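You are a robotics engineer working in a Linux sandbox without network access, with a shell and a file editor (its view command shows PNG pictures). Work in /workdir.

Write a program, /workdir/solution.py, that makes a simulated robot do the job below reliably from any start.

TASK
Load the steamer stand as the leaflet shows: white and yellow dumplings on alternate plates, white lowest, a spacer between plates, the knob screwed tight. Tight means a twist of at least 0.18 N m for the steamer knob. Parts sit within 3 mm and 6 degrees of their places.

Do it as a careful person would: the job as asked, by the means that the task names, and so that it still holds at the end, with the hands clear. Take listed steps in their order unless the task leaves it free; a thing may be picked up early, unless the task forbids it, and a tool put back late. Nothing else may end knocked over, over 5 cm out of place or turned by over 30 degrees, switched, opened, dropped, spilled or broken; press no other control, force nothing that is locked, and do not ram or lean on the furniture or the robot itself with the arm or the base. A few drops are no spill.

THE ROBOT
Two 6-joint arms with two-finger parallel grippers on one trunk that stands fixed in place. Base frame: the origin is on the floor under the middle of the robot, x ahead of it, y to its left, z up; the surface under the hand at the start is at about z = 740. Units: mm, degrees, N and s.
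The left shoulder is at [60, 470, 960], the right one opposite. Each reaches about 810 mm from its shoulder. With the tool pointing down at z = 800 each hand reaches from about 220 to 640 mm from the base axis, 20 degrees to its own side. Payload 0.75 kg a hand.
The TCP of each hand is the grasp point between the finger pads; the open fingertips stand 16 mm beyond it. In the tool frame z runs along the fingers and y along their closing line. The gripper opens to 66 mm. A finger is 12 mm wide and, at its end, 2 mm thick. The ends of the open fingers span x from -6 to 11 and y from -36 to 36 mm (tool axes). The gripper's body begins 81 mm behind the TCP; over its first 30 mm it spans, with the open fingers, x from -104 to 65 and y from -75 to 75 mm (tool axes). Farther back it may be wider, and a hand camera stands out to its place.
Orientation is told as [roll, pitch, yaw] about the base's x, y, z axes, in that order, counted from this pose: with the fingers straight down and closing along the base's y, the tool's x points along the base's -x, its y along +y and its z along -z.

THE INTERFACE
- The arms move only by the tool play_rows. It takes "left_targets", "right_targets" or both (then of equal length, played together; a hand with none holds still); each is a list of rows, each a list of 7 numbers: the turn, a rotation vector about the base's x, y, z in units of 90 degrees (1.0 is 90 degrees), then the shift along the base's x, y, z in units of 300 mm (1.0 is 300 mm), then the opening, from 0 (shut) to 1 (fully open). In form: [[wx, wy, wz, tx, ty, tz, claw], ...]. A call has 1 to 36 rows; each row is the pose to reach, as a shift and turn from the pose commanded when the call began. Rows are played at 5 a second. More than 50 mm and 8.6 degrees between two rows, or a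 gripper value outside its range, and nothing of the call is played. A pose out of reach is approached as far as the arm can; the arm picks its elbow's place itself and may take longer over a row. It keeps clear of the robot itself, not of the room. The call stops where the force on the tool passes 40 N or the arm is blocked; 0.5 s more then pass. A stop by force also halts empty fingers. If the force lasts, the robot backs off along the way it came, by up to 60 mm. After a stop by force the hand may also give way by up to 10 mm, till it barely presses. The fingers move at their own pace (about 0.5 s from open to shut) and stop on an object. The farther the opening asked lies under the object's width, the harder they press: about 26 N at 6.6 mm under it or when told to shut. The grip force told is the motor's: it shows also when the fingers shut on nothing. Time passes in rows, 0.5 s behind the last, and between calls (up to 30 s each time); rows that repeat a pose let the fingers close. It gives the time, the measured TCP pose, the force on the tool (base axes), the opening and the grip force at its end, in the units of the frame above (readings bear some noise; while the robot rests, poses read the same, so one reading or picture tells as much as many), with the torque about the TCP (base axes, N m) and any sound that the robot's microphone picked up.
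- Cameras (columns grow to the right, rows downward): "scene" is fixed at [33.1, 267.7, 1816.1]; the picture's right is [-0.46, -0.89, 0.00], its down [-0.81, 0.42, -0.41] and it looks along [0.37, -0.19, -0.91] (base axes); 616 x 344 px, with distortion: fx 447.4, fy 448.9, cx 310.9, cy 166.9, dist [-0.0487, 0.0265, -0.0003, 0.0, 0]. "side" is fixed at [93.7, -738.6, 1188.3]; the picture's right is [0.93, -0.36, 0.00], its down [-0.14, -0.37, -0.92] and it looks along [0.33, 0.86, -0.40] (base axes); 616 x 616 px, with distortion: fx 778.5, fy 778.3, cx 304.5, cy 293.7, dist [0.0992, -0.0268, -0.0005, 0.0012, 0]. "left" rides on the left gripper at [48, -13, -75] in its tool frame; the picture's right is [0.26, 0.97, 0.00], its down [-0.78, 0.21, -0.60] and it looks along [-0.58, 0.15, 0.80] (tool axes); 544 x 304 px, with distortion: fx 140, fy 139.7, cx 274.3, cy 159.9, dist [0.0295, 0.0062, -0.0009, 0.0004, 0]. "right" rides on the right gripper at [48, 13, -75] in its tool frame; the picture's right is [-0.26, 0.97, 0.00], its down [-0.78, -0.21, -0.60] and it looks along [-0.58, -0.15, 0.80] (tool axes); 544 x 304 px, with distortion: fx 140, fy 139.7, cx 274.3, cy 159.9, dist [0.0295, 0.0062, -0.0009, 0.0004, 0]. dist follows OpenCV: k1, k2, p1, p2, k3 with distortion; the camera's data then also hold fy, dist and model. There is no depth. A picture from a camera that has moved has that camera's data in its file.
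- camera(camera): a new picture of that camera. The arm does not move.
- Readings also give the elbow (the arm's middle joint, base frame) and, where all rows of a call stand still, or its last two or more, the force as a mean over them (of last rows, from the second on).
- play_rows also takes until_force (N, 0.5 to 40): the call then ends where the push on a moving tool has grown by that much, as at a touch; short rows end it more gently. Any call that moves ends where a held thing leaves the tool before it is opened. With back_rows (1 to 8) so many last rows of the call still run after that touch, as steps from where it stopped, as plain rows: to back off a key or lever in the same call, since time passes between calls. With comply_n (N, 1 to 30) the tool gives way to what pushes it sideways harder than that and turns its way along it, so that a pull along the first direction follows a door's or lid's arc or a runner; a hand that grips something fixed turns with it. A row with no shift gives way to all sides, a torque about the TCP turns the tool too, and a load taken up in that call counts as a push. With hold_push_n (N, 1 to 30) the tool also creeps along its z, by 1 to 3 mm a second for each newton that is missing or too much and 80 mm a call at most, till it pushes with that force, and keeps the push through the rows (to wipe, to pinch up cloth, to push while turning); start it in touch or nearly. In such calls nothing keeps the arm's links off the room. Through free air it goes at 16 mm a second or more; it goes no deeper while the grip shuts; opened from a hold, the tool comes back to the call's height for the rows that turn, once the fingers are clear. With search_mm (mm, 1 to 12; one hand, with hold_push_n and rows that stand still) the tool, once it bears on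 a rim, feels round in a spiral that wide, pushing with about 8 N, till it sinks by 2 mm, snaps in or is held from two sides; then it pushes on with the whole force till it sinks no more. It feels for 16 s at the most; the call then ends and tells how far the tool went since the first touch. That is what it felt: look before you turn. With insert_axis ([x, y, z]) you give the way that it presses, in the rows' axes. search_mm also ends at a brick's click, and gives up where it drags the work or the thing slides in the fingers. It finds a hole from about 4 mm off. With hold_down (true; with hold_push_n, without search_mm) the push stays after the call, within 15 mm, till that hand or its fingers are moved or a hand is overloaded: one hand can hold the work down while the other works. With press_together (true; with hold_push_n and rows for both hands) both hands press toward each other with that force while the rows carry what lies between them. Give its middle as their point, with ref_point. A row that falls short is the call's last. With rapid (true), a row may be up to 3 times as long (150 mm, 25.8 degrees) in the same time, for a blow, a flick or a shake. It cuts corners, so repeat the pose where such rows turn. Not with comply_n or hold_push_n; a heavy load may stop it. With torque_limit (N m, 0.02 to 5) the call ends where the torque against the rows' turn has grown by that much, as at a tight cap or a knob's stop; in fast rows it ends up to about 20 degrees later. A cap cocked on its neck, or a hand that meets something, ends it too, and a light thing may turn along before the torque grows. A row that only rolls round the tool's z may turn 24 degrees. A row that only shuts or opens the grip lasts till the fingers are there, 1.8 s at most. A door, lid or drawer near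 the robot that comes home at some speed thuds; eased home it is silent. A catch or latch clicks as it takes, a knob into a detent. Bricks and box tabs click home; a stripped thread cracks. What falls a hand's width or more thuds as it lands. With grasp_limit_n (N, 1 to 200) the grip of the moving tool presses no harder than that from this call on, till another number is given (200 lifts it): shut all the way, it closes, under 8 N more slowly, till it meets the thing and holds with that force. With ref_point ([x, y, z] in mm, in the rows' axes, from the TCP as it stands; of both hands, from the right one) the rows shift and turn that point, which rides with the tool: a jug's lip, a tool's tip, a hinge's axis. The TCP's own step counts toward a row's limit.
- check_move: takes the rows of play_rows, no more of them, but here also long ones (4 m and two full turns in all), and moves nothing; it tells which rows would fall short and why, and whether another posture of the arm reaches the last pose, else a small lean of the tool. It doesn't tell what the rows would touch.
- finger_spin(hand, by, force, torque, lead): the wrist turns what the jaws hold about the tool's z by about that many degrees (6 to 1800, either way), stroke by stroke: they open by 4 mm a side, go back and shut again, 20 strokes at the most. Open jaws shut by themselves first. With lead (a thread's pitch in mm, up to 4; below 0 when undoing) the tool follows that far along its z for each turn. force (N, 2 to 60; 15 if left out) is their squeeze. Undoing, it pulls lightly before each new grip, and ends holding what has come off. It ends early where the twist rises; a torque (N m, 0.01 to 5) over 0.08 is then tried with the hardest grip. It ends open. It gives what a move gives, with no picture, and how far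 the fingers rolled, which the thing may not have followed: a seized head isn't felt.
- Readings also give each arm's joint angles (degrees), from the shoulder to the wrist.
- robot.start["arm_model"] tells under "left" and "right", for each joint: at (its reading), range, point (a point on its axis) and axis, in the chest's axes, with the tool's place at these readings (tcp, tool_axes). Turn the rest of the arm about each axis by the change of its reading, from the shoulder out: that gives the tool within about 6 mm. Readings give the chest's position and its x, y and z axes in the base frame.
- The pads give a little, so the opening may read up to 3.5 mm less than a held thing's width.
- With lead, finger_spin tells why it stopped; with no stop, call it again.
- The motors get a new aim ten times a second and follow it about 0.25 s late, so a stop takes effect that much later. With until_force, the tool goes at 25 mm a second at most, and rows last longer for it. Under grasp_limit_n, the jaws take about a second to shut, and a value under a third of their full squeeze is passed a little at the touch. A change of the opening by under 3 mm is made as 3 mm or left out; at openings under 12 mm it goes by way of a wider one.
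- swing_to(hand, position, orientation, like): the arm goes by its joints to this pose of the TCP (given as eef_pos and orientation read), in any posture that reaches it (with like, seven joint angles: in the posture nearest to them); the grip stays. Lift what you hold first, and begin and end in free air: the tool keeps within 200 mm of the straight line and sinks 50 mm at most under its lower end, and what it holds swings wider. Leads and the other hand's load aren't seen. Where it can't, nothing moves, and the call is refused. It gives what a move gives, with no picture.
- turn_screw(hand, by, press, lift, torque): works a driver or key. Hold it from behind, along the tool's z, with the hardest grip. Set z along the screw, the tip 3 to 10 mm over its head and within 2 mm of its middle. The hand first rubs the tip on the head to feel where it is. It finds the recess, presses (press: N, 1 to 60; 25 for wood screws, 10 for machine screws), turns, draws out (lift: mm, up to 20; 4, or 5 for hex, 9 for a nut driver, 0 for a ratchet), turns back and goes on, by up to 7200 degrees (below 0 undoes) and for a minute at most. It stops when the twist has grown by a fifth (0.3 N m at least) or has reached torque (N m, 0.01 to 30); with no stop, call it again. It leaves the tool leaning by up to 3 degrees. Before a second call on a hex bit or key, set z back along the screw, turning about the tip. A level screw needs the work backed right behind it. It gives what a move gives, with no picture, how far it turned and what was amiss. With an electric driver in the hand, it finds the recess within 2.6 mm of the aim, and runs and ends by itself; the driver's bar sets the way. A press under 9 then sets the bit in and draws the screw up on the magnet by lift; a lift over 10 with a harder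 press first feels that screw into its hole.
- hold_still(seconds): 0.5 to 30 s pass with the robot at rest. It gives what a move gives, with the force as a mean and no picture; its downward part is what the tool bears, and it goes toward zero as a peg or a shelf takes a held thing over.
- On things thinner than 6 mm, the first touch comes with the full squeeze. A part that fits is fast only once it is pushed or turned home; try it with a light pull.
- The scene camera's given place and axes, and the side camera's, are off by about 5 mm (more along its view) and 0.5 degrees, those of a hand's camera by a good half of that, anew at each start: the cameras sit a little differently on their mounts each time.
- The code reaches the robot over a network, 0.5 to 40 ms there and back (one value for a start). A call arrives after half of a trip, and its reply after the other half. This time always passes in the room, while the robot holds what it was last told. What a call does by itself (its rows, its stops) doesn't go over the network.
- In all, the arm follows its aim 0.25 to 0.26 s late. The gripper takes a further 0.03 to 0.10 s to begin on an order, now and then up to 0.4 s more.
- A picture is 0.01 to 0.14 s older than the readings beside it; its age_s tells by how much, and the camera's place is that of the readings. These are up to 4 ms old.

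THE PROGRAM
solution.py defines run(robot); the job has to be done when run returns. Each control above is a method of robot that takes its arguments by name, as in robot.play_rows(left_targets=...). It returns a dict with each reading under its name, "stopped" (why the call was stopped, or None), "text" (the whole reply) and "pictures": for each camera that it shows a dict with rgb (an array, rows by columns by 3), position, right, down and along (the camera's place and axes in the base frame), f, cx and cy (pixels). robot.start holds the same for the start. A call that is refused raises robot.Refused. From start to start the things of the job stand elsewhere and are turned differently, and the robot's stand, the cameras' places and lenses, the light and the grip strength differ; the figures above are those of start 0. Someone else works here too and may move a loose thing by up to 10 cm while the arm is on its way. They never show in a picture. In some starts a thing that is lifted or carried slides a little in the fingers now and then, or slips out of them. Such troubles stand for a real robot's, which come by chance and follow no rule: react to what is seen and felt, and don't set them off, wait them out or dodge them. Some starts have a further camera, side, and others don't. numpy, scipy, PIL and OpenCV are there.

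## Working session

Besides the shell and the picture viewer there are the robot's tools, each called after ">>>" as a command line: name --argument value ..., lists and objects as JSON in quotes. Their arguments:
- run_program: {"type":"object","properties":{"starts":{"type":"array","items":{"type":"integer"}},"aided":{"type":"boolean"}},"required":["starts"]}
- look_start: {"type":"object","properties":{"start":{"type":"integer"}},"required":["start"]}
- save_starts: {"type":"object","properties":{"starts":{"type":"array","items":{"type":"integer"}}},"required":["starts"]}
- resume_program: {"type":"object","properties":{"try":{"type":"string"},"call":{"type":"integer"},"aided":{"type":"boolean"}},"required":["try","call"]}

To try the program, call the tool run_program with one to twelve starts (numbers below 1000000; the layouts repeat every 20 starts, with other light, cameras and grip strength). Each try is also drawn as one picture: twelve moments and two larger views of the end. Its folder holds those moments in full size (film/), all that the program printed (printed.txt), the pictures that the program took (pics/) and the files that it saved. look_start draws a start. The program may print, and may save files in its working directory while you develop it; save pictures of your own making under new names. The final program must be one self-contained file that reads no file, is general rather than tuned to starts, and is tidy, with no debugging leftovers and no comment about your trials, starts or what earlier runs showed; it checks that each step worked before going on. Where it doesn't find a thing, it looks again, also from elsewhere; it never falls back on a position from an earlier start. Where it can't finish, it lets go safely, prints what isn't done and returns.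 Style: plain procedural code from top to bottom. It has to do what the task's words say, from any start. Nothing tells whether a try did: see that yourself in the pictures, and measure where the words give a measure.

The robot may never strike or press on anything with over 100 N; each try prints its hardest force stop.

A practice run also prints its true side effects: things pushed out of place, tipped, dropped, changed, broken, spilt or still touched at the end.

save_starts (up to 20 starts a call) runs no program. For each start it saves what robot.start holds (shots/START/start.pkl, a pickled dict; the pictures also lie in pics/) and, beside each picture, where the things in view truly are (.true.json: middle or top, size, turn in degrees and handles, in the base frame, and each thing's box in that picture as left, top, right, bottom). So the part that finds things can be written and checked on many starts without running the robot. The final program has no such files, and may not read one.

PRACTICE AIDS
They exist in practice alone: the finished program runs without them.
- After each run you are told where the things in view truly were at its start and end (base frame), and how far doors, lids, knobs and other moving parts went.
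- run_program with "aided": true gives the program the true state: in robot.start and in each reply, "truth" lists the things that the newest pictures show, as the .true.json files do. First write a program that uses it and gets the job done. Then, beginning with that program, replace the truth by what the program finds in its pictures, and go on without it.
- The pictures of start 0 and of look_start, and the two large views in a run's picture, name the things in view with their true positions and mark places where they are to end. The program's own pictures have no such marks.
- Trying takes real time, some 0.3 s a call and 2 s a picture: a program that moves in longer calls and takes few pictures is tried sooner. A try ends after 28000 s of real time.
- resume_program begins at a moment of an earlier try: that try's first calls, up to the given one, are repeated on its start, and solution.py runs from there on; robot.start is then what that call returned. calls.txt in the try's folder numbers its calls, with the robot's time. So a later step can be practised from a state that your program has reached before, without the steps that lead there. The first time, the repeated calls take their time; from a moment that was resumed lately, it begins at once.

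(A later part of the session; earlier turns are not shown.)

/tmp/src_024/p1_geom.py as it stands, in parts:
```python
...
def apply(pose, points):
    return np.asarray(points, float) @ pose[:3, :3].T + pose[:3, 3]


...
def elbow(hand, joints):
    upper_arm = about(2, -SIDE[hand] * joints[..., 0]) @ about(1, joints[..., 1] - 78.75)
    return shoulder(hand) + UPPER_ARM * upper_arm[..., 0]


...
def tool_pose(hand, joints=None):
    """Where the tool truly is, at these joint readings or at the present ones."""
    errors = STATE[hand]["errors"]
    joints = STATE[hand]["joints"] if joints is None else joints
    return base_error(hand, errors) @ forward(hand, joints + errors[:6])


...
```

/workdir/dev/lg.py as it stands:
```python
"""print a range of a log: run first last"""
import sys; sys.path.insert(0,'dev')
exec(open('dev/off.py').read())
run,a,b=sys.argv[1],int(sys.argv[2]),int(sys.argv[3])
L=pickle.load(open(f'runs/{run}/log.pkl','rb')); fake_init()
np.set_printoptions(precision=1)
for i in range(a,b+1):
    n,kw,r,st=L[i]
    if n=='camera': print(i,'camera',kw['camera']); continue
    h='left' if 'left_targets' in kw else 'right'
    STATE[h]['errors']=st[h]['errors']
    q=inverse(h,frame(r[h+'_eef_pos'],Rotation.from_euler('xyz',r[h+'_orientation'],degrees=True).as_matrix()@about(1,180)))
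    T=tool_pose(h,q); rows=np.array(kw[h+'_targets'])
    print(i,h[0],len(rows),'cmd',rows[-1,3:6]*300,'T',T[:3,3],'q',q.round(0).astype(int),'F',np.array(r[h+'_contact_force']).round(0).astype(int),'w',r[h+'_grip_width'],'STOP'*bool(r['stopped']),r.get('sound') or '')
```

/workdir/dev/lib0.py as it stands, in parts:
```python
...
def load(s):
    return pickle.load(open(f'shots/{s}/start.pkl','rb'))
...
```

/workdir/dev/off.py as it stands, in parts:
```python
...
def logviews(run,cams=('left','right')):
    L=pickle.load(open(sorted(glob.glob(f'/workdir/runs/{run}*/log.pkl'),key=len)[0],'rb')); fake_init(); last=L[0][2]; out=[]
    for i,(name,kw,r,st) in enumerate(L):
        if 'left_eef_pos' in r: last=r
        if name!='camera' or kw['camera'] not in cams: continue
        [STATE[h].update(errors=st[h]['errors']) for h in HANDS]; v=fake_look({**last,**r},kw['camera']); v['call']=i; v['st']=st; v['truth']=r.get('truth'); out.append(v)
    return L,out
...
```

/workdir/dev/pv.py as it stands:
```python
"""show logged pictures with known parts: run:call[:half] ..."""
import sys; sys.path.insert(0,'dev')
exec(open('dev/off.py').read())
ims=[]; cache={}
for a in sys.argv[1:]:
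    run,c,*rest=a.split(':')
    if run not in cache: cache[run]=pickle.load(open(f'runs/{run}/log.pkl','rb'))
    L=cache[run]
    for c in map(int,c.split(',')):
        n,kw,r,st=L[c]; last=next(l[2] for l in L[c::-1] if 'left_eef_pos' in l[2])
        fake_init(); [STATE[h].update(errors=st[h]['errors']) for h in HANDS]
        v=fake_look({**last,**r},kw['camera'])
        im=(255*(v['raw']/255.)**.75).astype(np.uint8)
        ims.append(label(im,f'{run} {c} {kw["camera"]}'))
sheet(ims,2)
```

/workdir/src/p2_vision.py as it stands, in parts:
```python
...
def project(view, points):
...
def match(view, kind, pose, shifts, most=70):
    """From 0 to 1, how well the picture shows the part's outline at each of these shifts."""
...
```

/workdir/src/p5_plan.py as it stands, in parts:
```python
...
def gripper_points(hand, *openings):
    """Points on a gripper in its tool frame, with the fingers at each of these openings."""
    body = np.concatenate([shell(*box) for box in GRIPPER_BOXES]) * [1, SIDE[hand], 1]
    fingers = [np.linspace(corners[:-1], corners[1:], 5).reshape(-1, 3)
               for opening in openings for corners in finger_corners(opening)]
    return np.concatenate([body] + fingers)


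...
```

View /workdir/v/a.png

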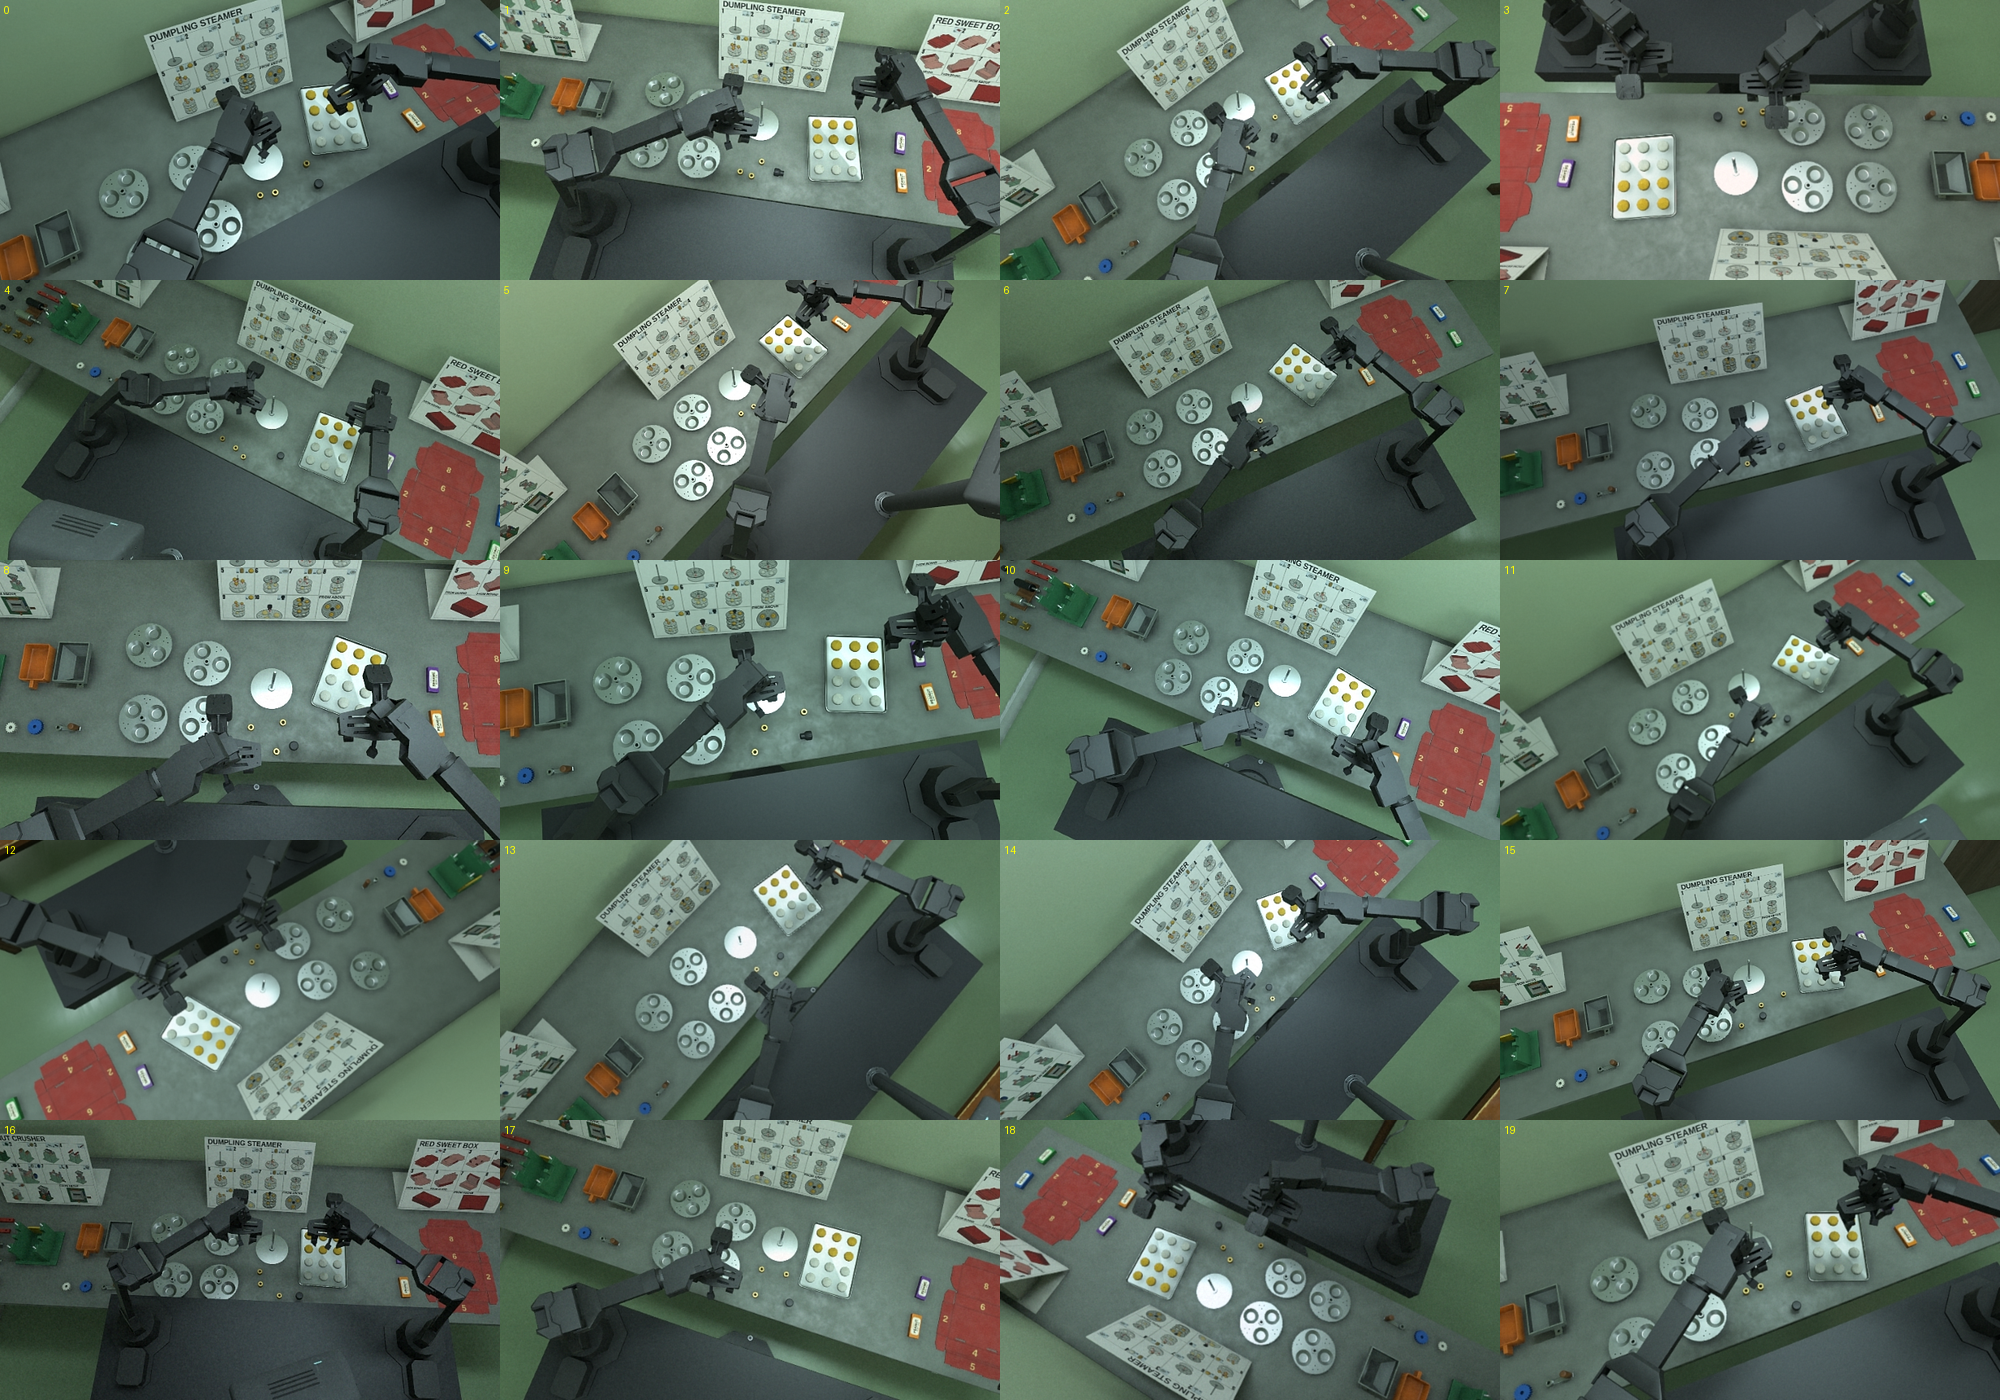

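```bash
cd /workdir && sed -n '117,120p;178,181p;233,236p' runs/026_start44/trace.txt; cat dev/off.py | head -50; python - <<'E'
import pickle
L=pickle.load(open('runs/026_start44/log.pkl','rb'))
print([i for i,l in enumerate(L) if l[0]=='camera' and l[1]['camera']=='left'])
E
```

```text
== take plate 306 left head -60 tilt 47
  locate 307 left plate [498.17 396.48 739.86] [ 0.11 -0.19] yaw 97.0 score 0.95 share 0.94 
  width 17.2
  gauge 315 [ 0.46 -0.08  0.31] [0.25 0.46 0.2 ] share 0.88 0.88 width 17.2
== take plate 449 left head 60 tilt 47
  locate 451 left plate [317.43 176.52 740.04] [ 0.14 -0.55] yaw 0.3 score 0.84 share 0.89 
  width 17.2
  gauge 458 [-0.19  0.03 -1.1 ] [-3.92  0.32  3.59] share 0.82 0.84 width 17.2
== take plate 577 left head 10 tilt 47
  locate 579 left plate [527.75 187.6  739.91] [-0.45 -0.86] yaw 8.0 score 0.90 share 0.93 
  width 18.3
  gauge 587 [ 0.13 -0.18 -0.2 ] [-0.23  0.39 -0.18] share 0.91 0.91 width 18.3
"""offline helpers: load the sources, replay recorded pictures"""
import pickle, glob, numpy as np, cv2, types, json
np.set_printoptions(suppress=True,precision=2,linewidth=200)
for f in sorted(glob.glob('/workdir/src/p*.py')): exec(compile(open(f).read(),f,'exec'))
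LOG=[]
def fake_init():
    STATE.clear()
    for h in HANDS: STATE[h]={'mounts':[],'holds':None,'errors':np.zeros(18)}
    STATE['parts']=[]; STATE['sightings']=[]; STATE['marks']=[]
def fake_look(r,cam):
    for h in HANDS:
        STATE[h]['joints']=inverse(h,frame(r[h+'_eef_pos'],Rotation.from_euler('xyz',r[h+'_orientation'],degrees=True).as_matrix()@about(1,180)))
        STATE[h]['width']=r[h+'_grip_width']
    STATE['robot']=types.SimpleNamespace(camera=lambda camera:r)
    v=look(cam); v['raw']=r['pictures'][cam]['rgb']; return v
def overlay(v,items,centre=None,half=40,size=400,gamma=.8):
    if centre is None: centre=outline(*items[0],v)[1].mean(0)
    Z=size/2/half; M=np.array([[1/Z,0,centre[0]-half],[0,1/Z,centre[1]-half]])
    im=cv2.warpAffine(v['raw'],M,(size,size),flags=cv2.INTER_CUBIC|cv2.WARP_INVERSE_MAP); im=(255*(im/255.)**gamma).astype(np.uint8)
    fr=cv2.warpAffine(v['free'],M,(size,size),flags=cv2.INTER_LINEAR|cv2.WARP_INVERSE_MAP)
    im[fr<.5,2]=np.minimum(im[fr<.5,2].astype(int)+45,255)
    for k,p in items:
        for u in (outline(k,p,v)[1]-centre+half)*Z:
            if abs(u).max()<5000: cv2.circle(im,(int(round(u[0])),int(round(u[1]))),1,(255,0,0),-1)
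    return im
def sheet(ims,n,name='v/a.png'):
    ims=list(ims)
    while len(ims)%n: ims.append(ims[0]*0)
    cv2.imwrite('/workdir/'+name,np.vstack([np.hstack(ims[i:i+n]) for i in range(0,len(ims),n)])[...,::-1])
def logviews(run,cams=('left','right')):
    L=pickle.load(open(sorted(glob.glob(f'/workdir/runs/{run}*/log.pkl'),key=len)[0],'rb')); fake_init(); last=L[0][2]; out=[]
    for i,(name,kw,r,st) in enumerate(L):
        if 'left_eef_pos' in r: last=r
        if name!='camera' or kw['camera'] not in cams: continue
        [STATE[h].update(errors=st[h]['errors']) for h in HANDS]; v=fake_look({**last,**r},kw['camera']); v['call']=i; v['st']=st; v['truth']=r.get('truth'); out.append(v)
    return L,out
def label(im,t):
    im=im.copy(); cv2.putText(im,str(t),(3,14),0,.45,(255,255,0),1); return im
def surveyed(run):
    """views of a run's first survey, with the final calibration and state"""
    L,V=logviews(run); 
    k=next(i for i,v in enumerate(V) if i>=24); st=V[k]['st']
    if 'full' in st: STATE.update(st['full'])
    else: STATE['parts']=st['parts']; [STATE[h].update(errors=st[h]['errors']) for h in HANDS]
    for v in V[:24]: v['pose']=camera_pose(v,STATE[v['hand']]['errors'])
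    return V[:24]
[3, 5, 7, 9, 11, 13, 15, 43, 45, 47, 49, 51, 67, 71, 77, 81, 101, 105, 121, 129, 136, 139, 304, 307, 315, 318, 336, 340, 357, 366, 376, 379, 447, 451, 458, 462, 478, 482, 500, 503, 575, 579, 587, 590, 606]
```

```bash
cd /workdir && python dev/pv.py 026_start44:7,121,304,307,315,318,357,376 && python dev/lg.py 026_start44 304 318 | cut -c1-150
```

```text
304 camera left
305 camera right
306 l 17 cmd [  70.1  480.9 -139.4] T [496.7 401.3 825. ] q [-10  27 117  78  46  49] F [12  0 -1] w 31.9  
307 camera left
308 l 3 cmd [ -1.    3.3 -45.3] T [490.2 405.1 784.6] q [-11  33 117  82  45  45] F [-10  -2   5] w 31.9  
309 l 3 cmd [ 8.3 -3.  23.5] T [494.6 404.9 792.4] q [-11  32 117  81  45  45] F [-3 -1 -8] w 31.9  
310 l 3 cmd [ -5.   -0.4 -30.6] T [494.6 403.2 776.9] q [-11  34 116  84  45  42] F [-10  -1   6] w 31.9  
311 l 3 cmd [-0.1  0.2 -7.6] T [494.  402.9 767.8] q [-11  36 116  85  44  40] F [-11  -2   7] w 31.9  
312 l 3 cmd [ 1.   0.5 14.3] T [493.9 403.9 769.2] q [-11  35 116  84  44  41] F [ 9  3 -8] w 31.9  
313 l 3 cmd [0. 0. 0.] T [494.1 404.  769.5] q [-11  35 116  85  44  41] F [11  2 -4] w 17.2  
314 l 5 cmd [-1.6 -0.3 47.4] T [494.9 404.9 815.1] q [-11  28 117  78  45  50] F [11  1 -9] w 17.2  
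315 camera left
316 l 6 cmd [ -1.2  -2.1 104.4] T [495.2 406.1 915.1] q [-11  14 114  64  51  71] F [ -1   0 -10] w 17.2  
317 l 22 cmd [ -69.1 -479.5   35.6] T [432.7 -71.2 958.6] q [ 48  38  64  37  41 133] F [-13  15  -2] w 17.2  
318 camera left
```

View /workdir/v/a.png

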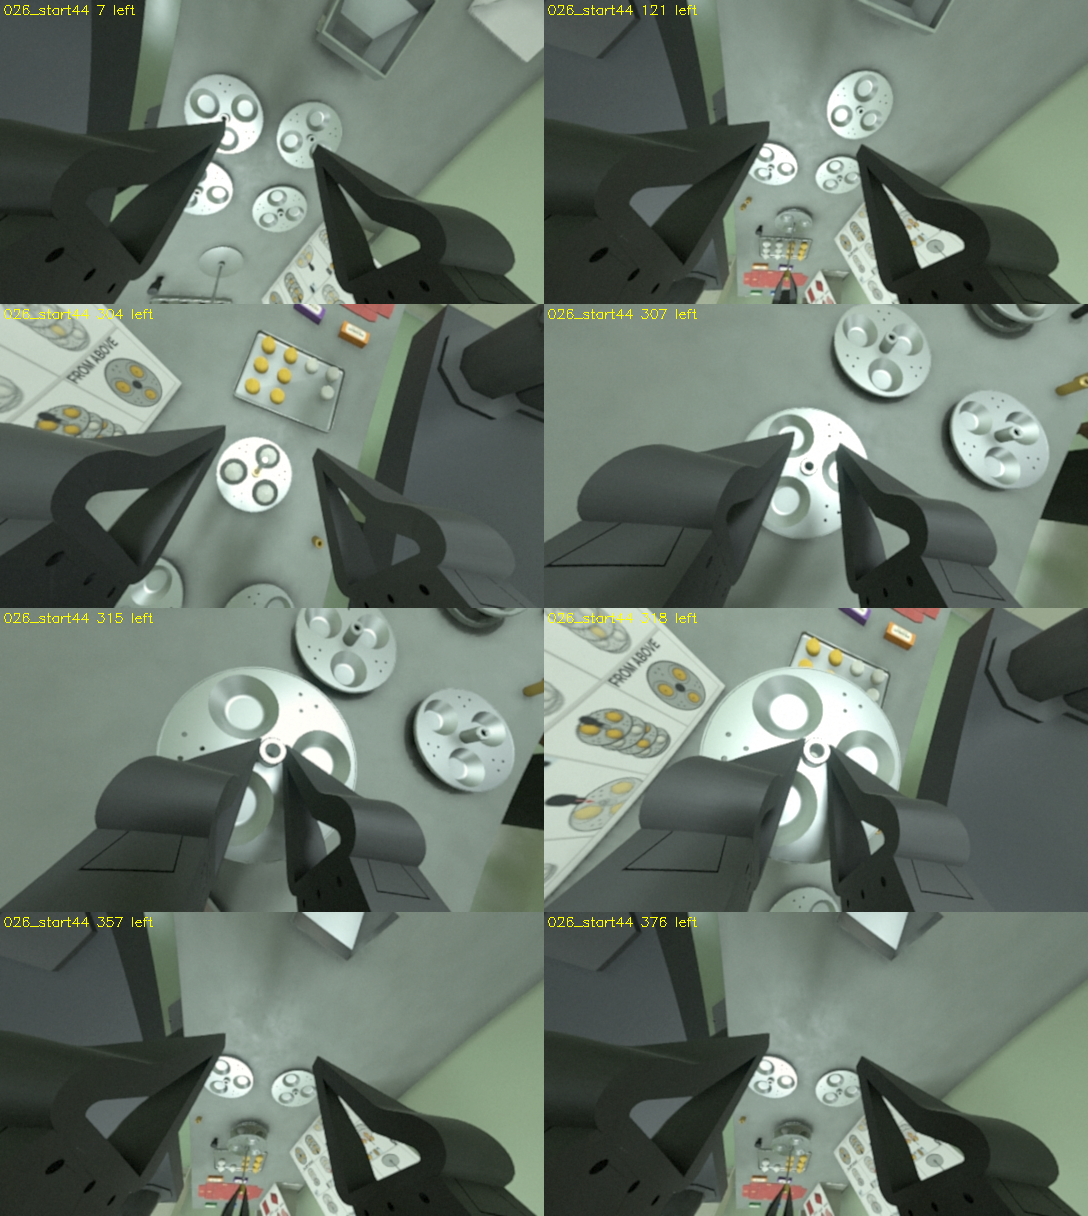

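```bash
cd /workdir && cat src/p1*.py | sed -n '60,159p'; grep -n "^def " src/p2*.py src/p3*.py
```

```text
def toward(angle):
    return about(2, angle)[..., 0]


def wrapped(angle, period=360):
    return (angle + period / 2) % period - period / 2


def lean(pose):
    return np.degrees(np.arccos(np.clip(pose[2, 2], -1, 1)))


def apart(pose, other):
    """Level distance between two poses."""
    return length(pose[..., :2, 3] - other[..., :2, 3])


def grid(reach, step):
    """A square of level shifts, as rows by columns by 3."""
    ticks = np.arange(-(reach // step), reach // step + 1) * step
    return np.stack(np.meshgrid(ticks, ticks, [0.0], indexing="ij"), -1)[:, :, 0]


# -------------------------------------------------------------- kinematics

def shoulder(hand):
    return np.array([60.0, 470.0 * SIDE[hand], 960.0])


def from_shoulder(hand, spots):
    """Level distance from a shoulder."""
    return length(spots[..., :2] - shoulder(hand)[:2])


def elbow(hand, joints):
    upper_arm = about(2, -SIDE[hand] * joints[..., 0]) @ about(1, joints[..., 1] - 78.75)
    return shoulder(hand) + UPPER_ARM * upper_arm[..., 0]


def forward(hand, joints):
    """The tool pose that the robot reads at these joint angles."""
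    side = SIDE[hand]
    forearm = about(2, -side * joints[..., 0]) @ about(1, joints[..., 1] + joints[..., 2] - 90)
    tool = (forearm @ about(0, -side * joints[..., 3]) @ about(1, joints[..., 4])
            @ about(0, -side * joints[..., 5]) @ about(1, 90))
    wrist = elbow(hand, joints) + FOREARM * forearm[..., 0]
    return frame(wrist + WRIST_TO_TCP * tool[..., 2], tool)


def inverse(hand, pose):
    """Joint angles for a read tool pose; out of reach, the elbow comes out straight."""
    wrist = pose[..., :3, 3] - WRIST_TO_TCP * pose[..., :3, 2] - shoulder(hand)
    span = length(wrist)
    rise = np.degrees(np.arcsin(wrist[..., 2] / span))
    excess = UPPER_ARM ** 2 - FOREARM ** 2
    upper = rise + np.degrees(np.arccos(np.clip((span + excess / span) / 2 / UPPER_ARM, -1, 1)))
    lower = rise - np.degrees(np.arccos(np.clip((span - excess / span) / 2 / FOREARM, -1, 1)))
    rest = about(1, lower) @ about(2, -bearing(wrist)) @ pose[..., :3, :3] @ about(1, -90)
    twist = np.degrees(np.arctan2(rest[..., 1, 0], -rest[..., 2, 0]))
    bend = np.degrees(np.arccos(np.clip(rest[..., 0, 0], -1, 1)))
    roll = np.degrees(np.arctan2(rest[..., 0, 1], rest[..., 0, 2]))
    side = SIDE[hand]
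    return np.stack([-side * bearing(wrist), 78.75 - upper, 11.25 + upper - lower,
                     -side * twist, bend, -side * roll], -1)


def base_error(hand, errors):
    return nudged(frame(shoulder(hand)), errors[12:18]) @ frame(-shoulder(hand))


def tool_pose(hand, joints=None):
    """Where the tool truly is, at these joint readings or at the present ones."""
    errors = STATE[hand]["errors"]
    joints = STATE[hand]["joints"] if joints is None else joints
    return base_error(hand, errors) @ forward(hand, joints + errors[:6])


def joints_for(hand, pose):
    """The joint readings at which the tool truly has this pose."""
    errors = STATE[hand]["errors"]
    return inverse(hand, np.linalg.inv(base_error(hand, errors)) @ pose) - errors[:6]


def joint_margin(joints):
    return np.minimum(joints - JOINT_LOW, JOINT_HIGH - joints).min(-1)


def attitude(heading, tilt):
    """Tool axes with the camera's side facing heading and the fingers leaning that way."""
    return about(2, heading) @ about(1, -np.asarray(tilt)) @ about(0, 180)


def camera_pose(view, errors):
    """Where a hand's camera truly was. The errors are those of joints, mount and arm base."""
    mount = view["mount"] @ nudged(np.eye(4), errors[6:12])
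    return base_error(view["hand"], errors) @ forward(view["hand"], view["joints"] + errors[:6]) @ mount


src/p2_vision.py:3:def look(hand):
src/p2_vision.py:31:def project(view, points):
src/p2_vision.py:40:def sample(image, pixels):
src/p2_vision.py:44:def hide(view, points):
src/p2_vision.py:52:def finger_corners(opening):
src/p2_vision.py:58:def hide_fingers(view):
src/p2_vision.py:67:def ring(centre, radius, count):
src/p2_vision.py:73:def well_centres():
src/p2_vision.py:77:def steam_holes():
src/p2_vision.py:82:def silhouette(profile, eye):
src/p2_vision.py:111:def outline(kind, pose, view):
src/p2_vision.py:129:def edge_strength(view, kind, pixels, normals):
src/p2_vision.py:137:def match(view, kind, pose, shifts, most=70):
src/p2_vision.py:150:def shading(view, pose):
src/p2_vision.py:173:def pixel_slopes(view, places, origin):
src/p2_vision.py:180:def edge_offsets(view, kind, pose, reach):
src/p2_vision.py:200:def hole_offsets(view, pose, reach):
src/p2_vision.py:217:def fit(views, kind, guess, spread, reaches=(3, 2, 1.5, 1.5)):
src/p3_find.py:3:def middle(part):
src/p3_find.py:7:def round_filter(image, step, inner, outer, turns=0):
src/p3_find.py:16:def likely_spots(view, kind, centre, reach, count):
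src/p3_find.py:45:def resting(kind, spot, axes):
src/p3_find.py:53:def footing(part):
src/p3_find.py:58:def ways_to_rest(kind, yaw=0.0):
src/p3_find.py:65:def right_colour(view, part):
src/p3_find.py:73:def brass_shows(view, pose):
src/p3_find.py:82:def best_fit(views, kind, poses, reach, askew=False):
src/p3_find.py:101:def detect(view, kind, floor=TABLE):
src/p3_find.py:114:def masked(view, parts):
src/p3_find.py:125:def uncovered(view, part):
src/p3_find.py:141:def shown(view, part):
src/p3_find.py:147:def best_views(views, part, most=3):
src/p3_find.py:157:def known(*kinds):
src/p3_find.py:161:def loose(*kinds):
src/p3_find.py:165:def forget(part):
src/p3_find.py:169:def placed(*kinds):
src/p3_find.py:173:def deck():
src/p3_find.py:178:def lying_on(flat):
src/p3_find.py:184:def floor_under(spot):
src/p3_find.py:196:def shift_stand(pose, turning):
src/p3_find.py:207:def next_seat(kind, yaws):
src/p3_find.py:214:def well_seats(well):
src/p3_find.py:218:def in_well(part, well, tolerance):
src/p3_find.py:222:def overlap(part, other):
src/p3_find.py:231:def find(views, kind, strayed=False):
src/p3_find.py:260:def straightened(part):
src/p3_find.py:267:def missing(kind):
src/p3_find.py:271:def locate(part, views):
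src/p3_find.py:290:def confirm(part, views):
src/p3_find.py:298:def watch_stand(before):
```

```bash
cd /workdir && cat > dev/j1.py <<'E'
exec(open('dev/off.py').read())
from scipy.optimize import least_squares
L,V=logviews('026_start44')
v={x['call']:x for x in V}
sc=L[0][2]['pictures']['scene'] if 'pictures' in L[0][2] else None
def pscene(p):
    R=np.array([sc['right'],sc['down'],sc['along']]); c=R@(p-np.array(sc['position'])); x=c[:2]/c[2]; r2=x@x; d=sc['dist']
    x=x*(1+d[0]*r2+d[1]*r2*r2); return x*sc['f']+[sc['cx'],sc['cy']]
f=lambda p:np.r_[project(v[7],p[None])[0]-[385,78],project(v[121],p[None])[0]-[390,32]]
print(project(v[7],np.array([[500,500,800.]])))
r=least_squares(f,[500,500,800]); print(r.x,r.fun,pscene(r.x))
cv2.imwrite('v/a.png',cv2.resize(sc['rgb'][150:344,0:200,::-1],None,fx=4,fy=4,interpolation=cv2.INTER_CUBIC))
for c in (306,311):
    q=L[c+1][3]['left']['joints']; P=tool_pose('left',q); print(P[:3,3],P[:3,3]-200*P[:3,2], elbow('left',q))
    pts=apply(P,gripper_points('left',32)); 
    for y in range(440,600,20):
        m=(pts[:,1]>y)&(pts[:,1]<y+20); print(y, pts[m,2].min(initial=9999).round(), end='; ')
    print()
E
python dev/j1.py; sed -n '271,308p' src/p3*.py
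```

```text
[[363.51  88.33]]
[575.16 559.91 728.88] [ 2.4   3.62 -2.71 -2.74] [ 83.47 202.99]
[496.72 401.32 825.  ] [421.08 528.42 959.61] [ 244.76  503.69 1201.46]
440 829.0; 460 835.0; 480 841.0; 500 822.0; 520 816.0; 540 817.0; 560 838.0; 580 9999.0; 
[493.97 402.88 767.83] [420.88 530.22 903.63] [ 280.17  511.21 1168.33]
440 771.0; 460 777.0; 480 792.0; 500 767.0; 520 761.0; 540 761.0; 560 781.0; 580 890.0; 
def locate(part, views):
    """Measure a resting part anew; all that is on the stand moves with its top plate."""
    kind, before = part["kind"], part["pose"]
    yaws = [0, -5, 5, -10, 10, -15, 15, -20, 20] if kind == "plate" else [0]
    views = [uncovered(view, part) for view in views]
    found = best_fit(views, kind, before @ frame([0, 0, 0], about(2, yaws)), 8)
    if kind not in FLAT + SOFT and (lean(before) > 20 or found["score"] < 0.7):
        found = best_fit(views, kind, [before, *resting(kind, footing(part), ways_to_rest(kind))], 9)
    print("  locate", len(LOG) - 1, views[0]["hand"], kind, found["pose"][:3, 3], (found["pose"] - before)[:2, 3], "yaw %.1f score %.2f share %.2f" % (bearing(found["pose"][:3, 0]), found["score"], found["share"]), ("lean %d" % lean(found["pose"])) * int(lean(found["pose"]) > 3))  # DEBUG
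    if found["score"] + 0.3 * found["share"] < 0.53 or kind in SOFT and not right_colour(views[0], found):
        return False
    if kind == "spacer" and found["pose"][:3, 2] @ before[:3, 2] < -0.5:
        found["pose"] = found["pose"] @ frame(2 * MIDDLE[kind] * UP, about(0, 180))
    if part is deck():
        shift_stand(found["pose"], lying_on(deck()))
    part["pose"] = shifted(found["pose"], (footing(part) - footing(found)) * UP)
    return True


def confirm(part, views):
    """Make sure that a part is where it should be; if not, it has to be sought."""
    if not locate(part, views):
        if part is not deck():
            forget(part)
        raise RuntimeError(f"the {NAME[part['kind']]} is not where it should be")


def watch_stand(before):
    """Make sure that the resting hand still sees the stand where it did in this earlier view."""
    top = deck()
    rim = project(before, ring(middle(top), RADIUS[top["kind"]], 16)[:, 0])
    left, up, width, height = cv2.boundingRect(np.clip(rim, 0, None).astype(np.int32))
    then, now = [view["grey"] - cv2.GaussianBlur(view["grey"], (0, 0), 2.0)
                 for view in (before, look(before["hand"]))]
    near = np.pad(now, 12)[up:up + height + 24, left:left + width + 24]
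    agreement = cv2.matchTemplate(near, then[up:up + height, left:left + width], cv2.TM_CCOEFF_NORMED)
    print("  watch %d %.2f %.2f" % (len(LOG) - 1, agreement[11:14, 11:14].max(), agreement.max()))  # DEBUG
    require(agreement[11:14, 11:14].max() >= max(agreement.max(), 0.25), "the stand has been moved")
```

View /workdir/v/a.png

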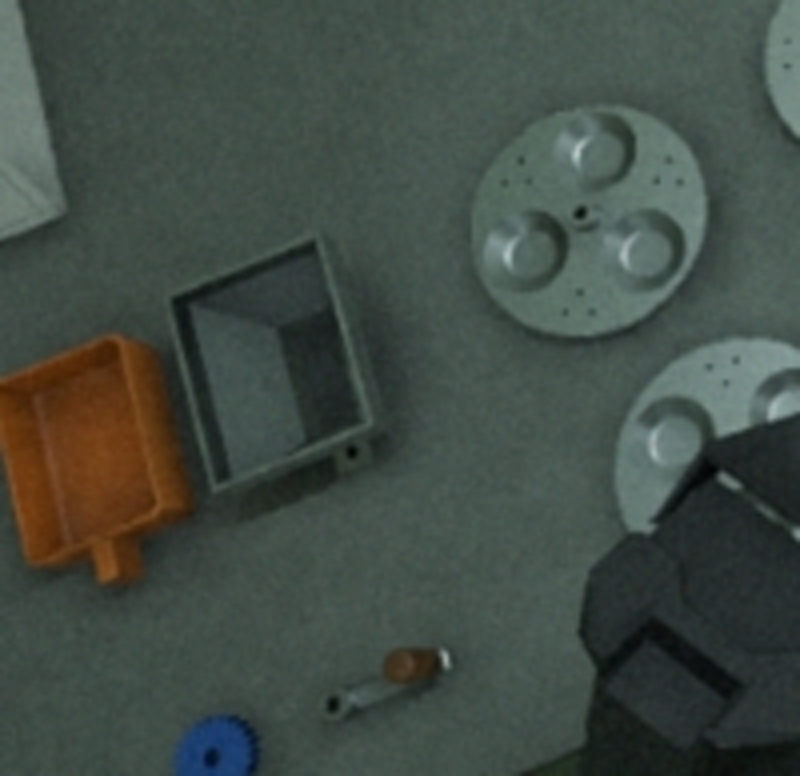

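```bash
cd /workdir && grep -v screwed runs/026_start49/trace.txt | sed -n '261,280p' | cut -c1-150; python dev/lg.py 026_start49 614 642 | cut -c1-130; grep -B4 -A3 "held up" runs/026_start43/trace.txt runs/026_start56/trace.txt -h | cut -c1-150
```

```text
  locate 614 right plate [430.02 -77.11 875.52] [0.31 0.06] yaw 17.8 score 0.90 share 0.96 
  locate 614 right yellow [ 420.03 -120.03  878.75] [-0.9 -0.9] yaw 59.9 score 0.95 share 1.00 
  off by [-0.9 -0.9]
== take knob 615 right head 0 tilt 0
  locate 617 right knob [ 270.91 -148.13  739.95] [-0.51 -0.06] yaw 0.0 score 0.69 share 0.89 
Mishap: the hand is held up on its way down.
  locate 630 right knob [ 271.78 -148.72  739.92] [ 0.87 -0.58] yaw 0.0 score 0.90 share 0.94 
== take knob 631 right head -120 tilt 0
  locate 632 right knob [ 271.64 -148.52  739.97] [-0.15  0.2 ] yaw 0.0 score 0.80 share 0.76 
  width 26.5
  gauge 638 [-0.78 -0.17  0.51] [ 0.03 -1.27  0.  ] share 0.73 0.74 width 26.5
  gauge 641 [-0.38 -0.13  1.27] [-0.06  1.65  0.  ] share 0.81 0.81 width 26.5
  locate 641 right plate [430.45 -77.06 875.21] [0.43 0.05] yaw 30.3 score 0.92 share 0.94 
  knob on [-0.46 -0.39  2.7 ] [-1.38 -0.35 31.24]
  pressed [-0.16 -0.1  -0.32]
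  locate 651 right plate [430.46 -77.37 875.17] [ 0.   -0.32] yaw 30.0 score 0.93 share 0.86 
  depth 652 [430.4  -77.65 875.38] 0.8974358974358975
  rolled [-1.07  0.21 -1.21]
  pull [-1.51 -0.49 -0.75]
  depth 654 [428.35 -78.17 880.15] 0.9113924050632911
614 camera right
615 r 6 cmd [-141.8  -32.3  -68.8] T [ 271.7 -148.4  895.4] q [  58   13  106   -5   61 -125] F [ 7 12 -1] w 42.0  
616 r 5 cmd [ -2.1  -1.8 -93.5] T [ 270.8 -148.5  814.9] q [  59   22  111   -6   48 -125] F [1 1 5] w 42.0  
617 camera right
618 r 23 cmd [ -1.1   0.3 -23. ] T [ 270.3 -149.4  791. ] q [ 58  25 112  -5  44  43] F [-1  0  5] w 42.0  
619 r 3 cmd [ -0.1   0.7 -13.5] T [ 271.6 -143.3  786.5] q [ 59  25 112  -6  42  46] F [-8 -4 18] w 42.0  
620 r 13 cmd [  4.    1.6 204.5] T [ 269.  -146.9  965.8] q [59  8 99 -5 73 44] F [ 1  1 -8] w 42.0  
621 r 11 cmd [ 103.9 -257.5   38.9] T [ 382.3 -394.4 1012.2] q [ 12  -5 105   0  80 -75] F [12  4  2] w 66.0  
622 l 24 cmd [-125.5 -562.8  -52.2] T [ 255.  -152.4  955.7] q [ 68  51  34  18  69 141] F [-10  26  -6] w 66.0  
623 camera left
624 l 24 cmd [124.9 563.6  52.3] T [ 379.4  405.7 1012.4] q [ 12  -5 105   0  80 -75] F [12 -3  1] w 66.0  
625 r 24 cmd [-142.7  298.2 -136.9] T [ 243.  -103.8  889.8] q [ 57   7 122  30  32 113] F [2 0 5] w 66.0  
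626 camera right
627 r 8 cmd [  34.5 -146.3    8.4] T [ 271.  -243.5  890. ] q [ 34   5 123  22  62  58] F [ 6  5 -5] w 66.0  
628 camera right
629 r 16 cmd [-51.   81.5  -0.6] T [ 215.1 -173.7  888.5] q [ 64   5 118  -5  57  -2] F [ -3 -10   0] w 66.0  
630 camera right
631 r 5 cmd [ 56.4  24.8 -73.8] T [ 270.4 -148.6  816.8] q [ 59  21 111  -5  48  -6] F [-6 -8  3] w 44.0  
632 camera right
633 r 3 cmd [ -2.8  -4.  -26.9] T [ 272.9 -149.4  792. ] q [ 58  25 112  -5  43  -6] F [2 2 6] w 41.0  
634 r 3 cmd [ -2.    1.2 -14. ] T [ 271.3 -149.1  778. ] q [ 58  27 112  -5  41  -5] F [0 0 5] w 41.0  
635 r 3 cmd [-0.1  0.3 -8. ] T [ 271.6 -149.   769.6] q [ 58  28 112  -5  40  -5] F [2 0 4] w 41.0  
636 r 3 cmd [0. 0. 0.] T [ 271.8 -148.9  769.5] q [ 58  28 112  -5  40  -5] F [2 3 7] w 26.5  
637 r 5 cmd [ 6.   6.9 61.3] T [ 271.5 -148.4  813.5] q [ 58  22 112  -6  47  -5] F [-1  0 -8] w 26.5  
638 camera right
639 r 6 cmd [-0.4 -3.9 99.5] T [ 272.  -147.1  913.6] q [ 58  11 105  -5  64  -6] F [ 0  1 -8] w 26.5  
640 r 19 cmd [156.   67.9  39.5] T [429.5 -77.5 962.9] q [  48   41   47   -5   93 -155] F [-16 -16  -6] w 26.5  
641 camera right
642 r 3 cmd [  1.6  -0.7 -10.5] T [432.8 -77.8 955.5] q [  48   42   47   -6   92 -155] F [-2 -2  3] w 26.5  
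  width 29.7
  gauge 230 [ 0.17  0.5  -0.25] [ 0.01 -0.02  0.  ] share 0.62 0.62 width 29.7
  gauge 234 [ 1.12  0.04 -0.99] [ 0.01 -0.01  0.  ] share 0.64 0.64 width 29.7
  locate 234 right plate [451.8  -69.11 749.42] [0.42 4.29] yaw 23.0 score 0.49 share 0.26 
Mishap: the hand is held up on its way down.
  gauge 242 [ 0.07 -0.2   0.17] [0. 0. 0.] share 0.52 0.52 width 29.7
  set down [-0.36  0.59  0.59]
  locate 248 right white [368.09  84.38 740.07] [-0.05  0.09] yaw -20.0 score 0.94 share 1.00 
--
  find plate (486,448,754)0.84
  locate 552 left plate [380.12  37.95 833.14] [-0.53 -0.68] yaw -91.1 score 0.95 share 0.96 
== take plate 554 left head -90 tilt 30
  locate 555 left plate [486.58 448.7  740.59] [-0.01 -0.22] yaw 84.7 score 0.94 share 0.97 
Mishap: the hand is held up on its way down.
  locate 569 right plate [380.26  38.67 833.2 ] [0.14 0.72] yaw -91.1 score 0.89 share 0.93 
  locate 569 left plate [486.51 448.72 740.51] [-0.07  0.02] yaw 84.6 score 0.90 share 0.94 
  locate 571 left plate [380.28  38.21 833.05] [ 0.01 -0.46] yaw -91.2 score 0.97 share 0.98 
```

```bash
cd /workdir && python dev/pv.py 026_start49:617,628,633,641
```

```text
Traceback (most recent call last):
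  File "/workdir/dev/pv.py", line 12, in <module>
    v=fake_look({**last,**r},kw['camera'])
                             ~~^^^^^^^^^^
KeyError: 'camera'
```

```bash
cd /workdir && cp -r src /tmp/src_026 && python - <<'E'
import re,glob,numpy as np
rows=[]
for f in glob.glob('runs/02[3-6]_*/trace.txt'):
    ls=open(f).read().splitlines()
    for i,l in enumerate(ls):
        m=re.match(r'  locate (\d+) (\w+) (\w+) \[.*?\] \[(.*?)\] yaw \S+ score (\S+) share (\S+)',l)
        if m: rows.append((m[3],float(m[5]),float(m[6]),np.hypot(*map(float,m[4].split())),f.split('/')[1],m[1],ls[i+1][:60] if i+1<len(ls) else ''))
for kind in ('plate','stand','knob','spacer','white','yellow'):
    R=[r for r in rows if r[0]==kind and r[1]+.3*r[2]>=.53]
    print(kind,len(R),np.percentile([r[2] for r in R],[0,1,5,50]))
    for r in sorted(R,key=lambda r:r[2])[:7 if kind=='plate' else 3]: print('   ',r[1:3],round(r[3],1),r[4:])
E
sed -n '1,58p' src/p1*.py | grep -A6 "^def turn\|^def nudged\|^def unit"; sed -n '82,99p;260,265p' src/p3*.py; grep -B3 -A1 "Mishap" runs/026_start53/trace.txt | cut -c1-140
```

```text
plate 1085 [0.26   0.7484 0.82   0.93  ]
    (0.49, 0.26) 4.3 ('026_start43', '234', 'Mishap: the hand is held up on its way down.')
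    (0.52, 0.56) 0.5 ('025_start47', '1007', '  set down [0.18 0.38 0.73]')
    (0.85, 0.68) 0.3 ('025_start46', '823', 'Mishap: no hand gets at the spacer.')
    (0.83, 0.69) 0.3 ('025_start46', '791', '  locate 791 right spacer [387.01 -54.01 739.83] [ 0.38 -0.4')
    (0.39, 0.7) 0.4 ('025_start45', '798', '  set down [ 0.84  0.1  -0.01]')
    (0.86, 0.72) 0.3 ('025_start46', '838', '  locate 838 right spacer [387.03 -54.18 739.82] [ 0.02 -0.1')
    (0.87, 0.73) 0.7 ('025_start46', '490', '  find yellow (566,-169,757)0.86L12 (567,-170,756)0.86L14 (5')
stand 92 [0.6    0.6273 0.6655 0.73  ]
    (0.46, 0.6) 0.2 ('026_start56', '72', '  width 7.7')
    (0.5, 0.63) 3.9 ('023_start11', '161', '  locate 161 right knob [ 291.48 -205.44  740.24] [-0.1  -0.')
    (0.6, 0.63) 1.0 ('023_start11', '238', '  locate 238 right yellow [ 350.2  -239.78  739.62] [ 0.14 -')
knob 98 [0.47  0.567 0.637 0.93 ]
    (0.54, 0.47) 3.7 ('026_start49', '69', 'stand shift [417.49 -37.47 746.04] [432.49 -82.47 740.  ]')
    (0.54, 0.57) 0.7 ('026_start56', '658', '  width 26.4')
    (0.58, 0.6) 6.9 ('026_start57', '146', 'stand shift [564.75 -17.09 745.75] [404.75 -42.09 740.  ]')
spacer 256 [0.48   0.551  0.6375 0.83  ]
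    (0.39, 0.48) 11.3 ('024_start46', '101', 'Mishap: no hand gets at the spacer.')
    (0.58, 0.5) 1.0 ('024_start45', '149', 'Mishap: no hand gets at the spacer.')
    (0.87, 0.54) 0.1 ('025_start50', '462', '== take spacer 463 right head -6 tilt 30')
white 361 [0.38 0.57 0.68 0.98]
    (0.53, 0.38) 3.1 ('026_start53', '688', 'stagger -8.722149551108089')
    (0.72, 0.55) 0.9 ('025_start40', '352', '  find white (257,-147,754)0.93L5 (257,-147,753)0.93L6 (257,')
    (0.89, 0.56) 1.9 ('023_start6', '268', '  TRUE white dumpling [354.0, -146.0, 752.0] tilt 133 yaw 94')
yellow 307 [0.52  0.606 0.853 1.   ]
    (0.86, 0.52) 1.5 ('023_start6', '123', '  width 28.6')
    (0.89, 0.53) 11.5 ('023_start11', '203', 'Mishap: no hand gets at the yellow dumpling.')
    (0.94, 0.57) 0.2 ('023_start4', '207', '  width 28.3')
def turn(vector):
    return Rotation.from_rotvec(np.array(vector, float), degrees=True).as_matrix()


def turn_vector(matrix):
    return Rotation.from_matrix(matrix).as_rotvec(degrees=True)


def about(axis, angle):
    """Rotation matrices about the x (0), y (1) or z (2) axis."""
    angle = np.radians(angle)
--
def nudged(pose, change):
    """The pose shifted by change[:3] and turned about its origin by change[3:6]."""
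    return frame(pose[:3, 3] + change[:3], turn(change[3:6]) @ pose[:3, :3])


def length(vectors):
    return np.linalg.norm(vectors, axis=-1)
--
def unit(vectors):
    return vectors / (length(vectors)[..., None] + 1e-12)


def bearing(vector):
def best_fit(views, kind, poses, reach, askew=False):
    """Search round each of these poses and fit the first and the best ones; gives a fit with its score.

    A part that lies askew on other things may be at any height and lean.
    """
    pixel = length(views[0]["pose"][:3, 3] - poses[0][:3, 3]) / views[0]["focal"][0]
    shifts = grid(reach, np.clip(pixel, 1.0, 1.5)).reshape(-1, 3)
    scores = np.array([sum(match(view, kind, pose, shifts) for view in views) for pose in poses])
    fits = []
    for k in {0, *np.argsort(-scores.max(1))[:3]}:
        fallen = lean(poses[k]) > 20
        turns = [12 * askew, 12 * askew, 8 * (kind == "plate" or fallen)]
        found = fit(views, kind, shifted(poses[k], shifts[scores[k].argmax()]),
                    [4, 4, 4 if askew else 0.3, *turns], (2, 1.5, 1.5))
        found["score"] = np.mean([match(view, kind, found["pose"], np.zeros(3), 200) for view in views])
        fits.append((found["score"] + 0.3 * found["share"] - 0.08 * fallen, k, found))
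    return max(fits)[2]

def straightened(part):
    """The pose of a part, made upright if it nearly is."""
    if lean(part["pose"]) > 20:
        return part["pose"]
    return frame(middle(part) - MIDDLE[part["kind"]] * UP, about(2, bearing(part["pose"][:3, 0])))

  brass 43
== take white 463 right head 100 tilt 30
  locate 466 right white [ 474.04 -311.63  742.74] [-0.46 -7.68] yaw -0.0 score 0.22 share 0.42 
Mishap: the white dumpling is not where it should be.
  locate 477 right white [ 462.12 -359.54  743.15] [-0.42 -0.36] yaw -0.0 score 0.84 share 0.87 
--
  locate 527 right plate [449.86 -97.72 833.48] [ 0.39 -0.5 ] yaw -54.6 score 0.82 share 0.92 
  locate 527 right white [466.65 -57.86 836.77] [-1.11  0.77] yaw -19.4 score 0.95 share 1.00 
  off by [-1.11  0.77]
Mishap: no hand gets at the white dumpling.
  locate 538 right yellow [ 518.87 -373.22  743.54] [-0.18 -0.19] yaw 0.0 score 0.94 share 0.93 
--
  locate 672 right plate [449.96 -96.74 833.46] [ 0.08 -0.12] yaw -48.0 score 0.93 share 0.97 
  locate 672 right white [ 406.56 -105.52  836.76] [-1.34  0.18] yaw -9.8 score 0.94 share 1.00 
  off by [-1.34  0.18]
Mishap: the dumpling does not stay in the middle of its well.
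  locate 688 right plate [449.58 -96.74 833.21] [-0.38 -0.  ] yaw -48.1 score 0.95 share 0.85 
```

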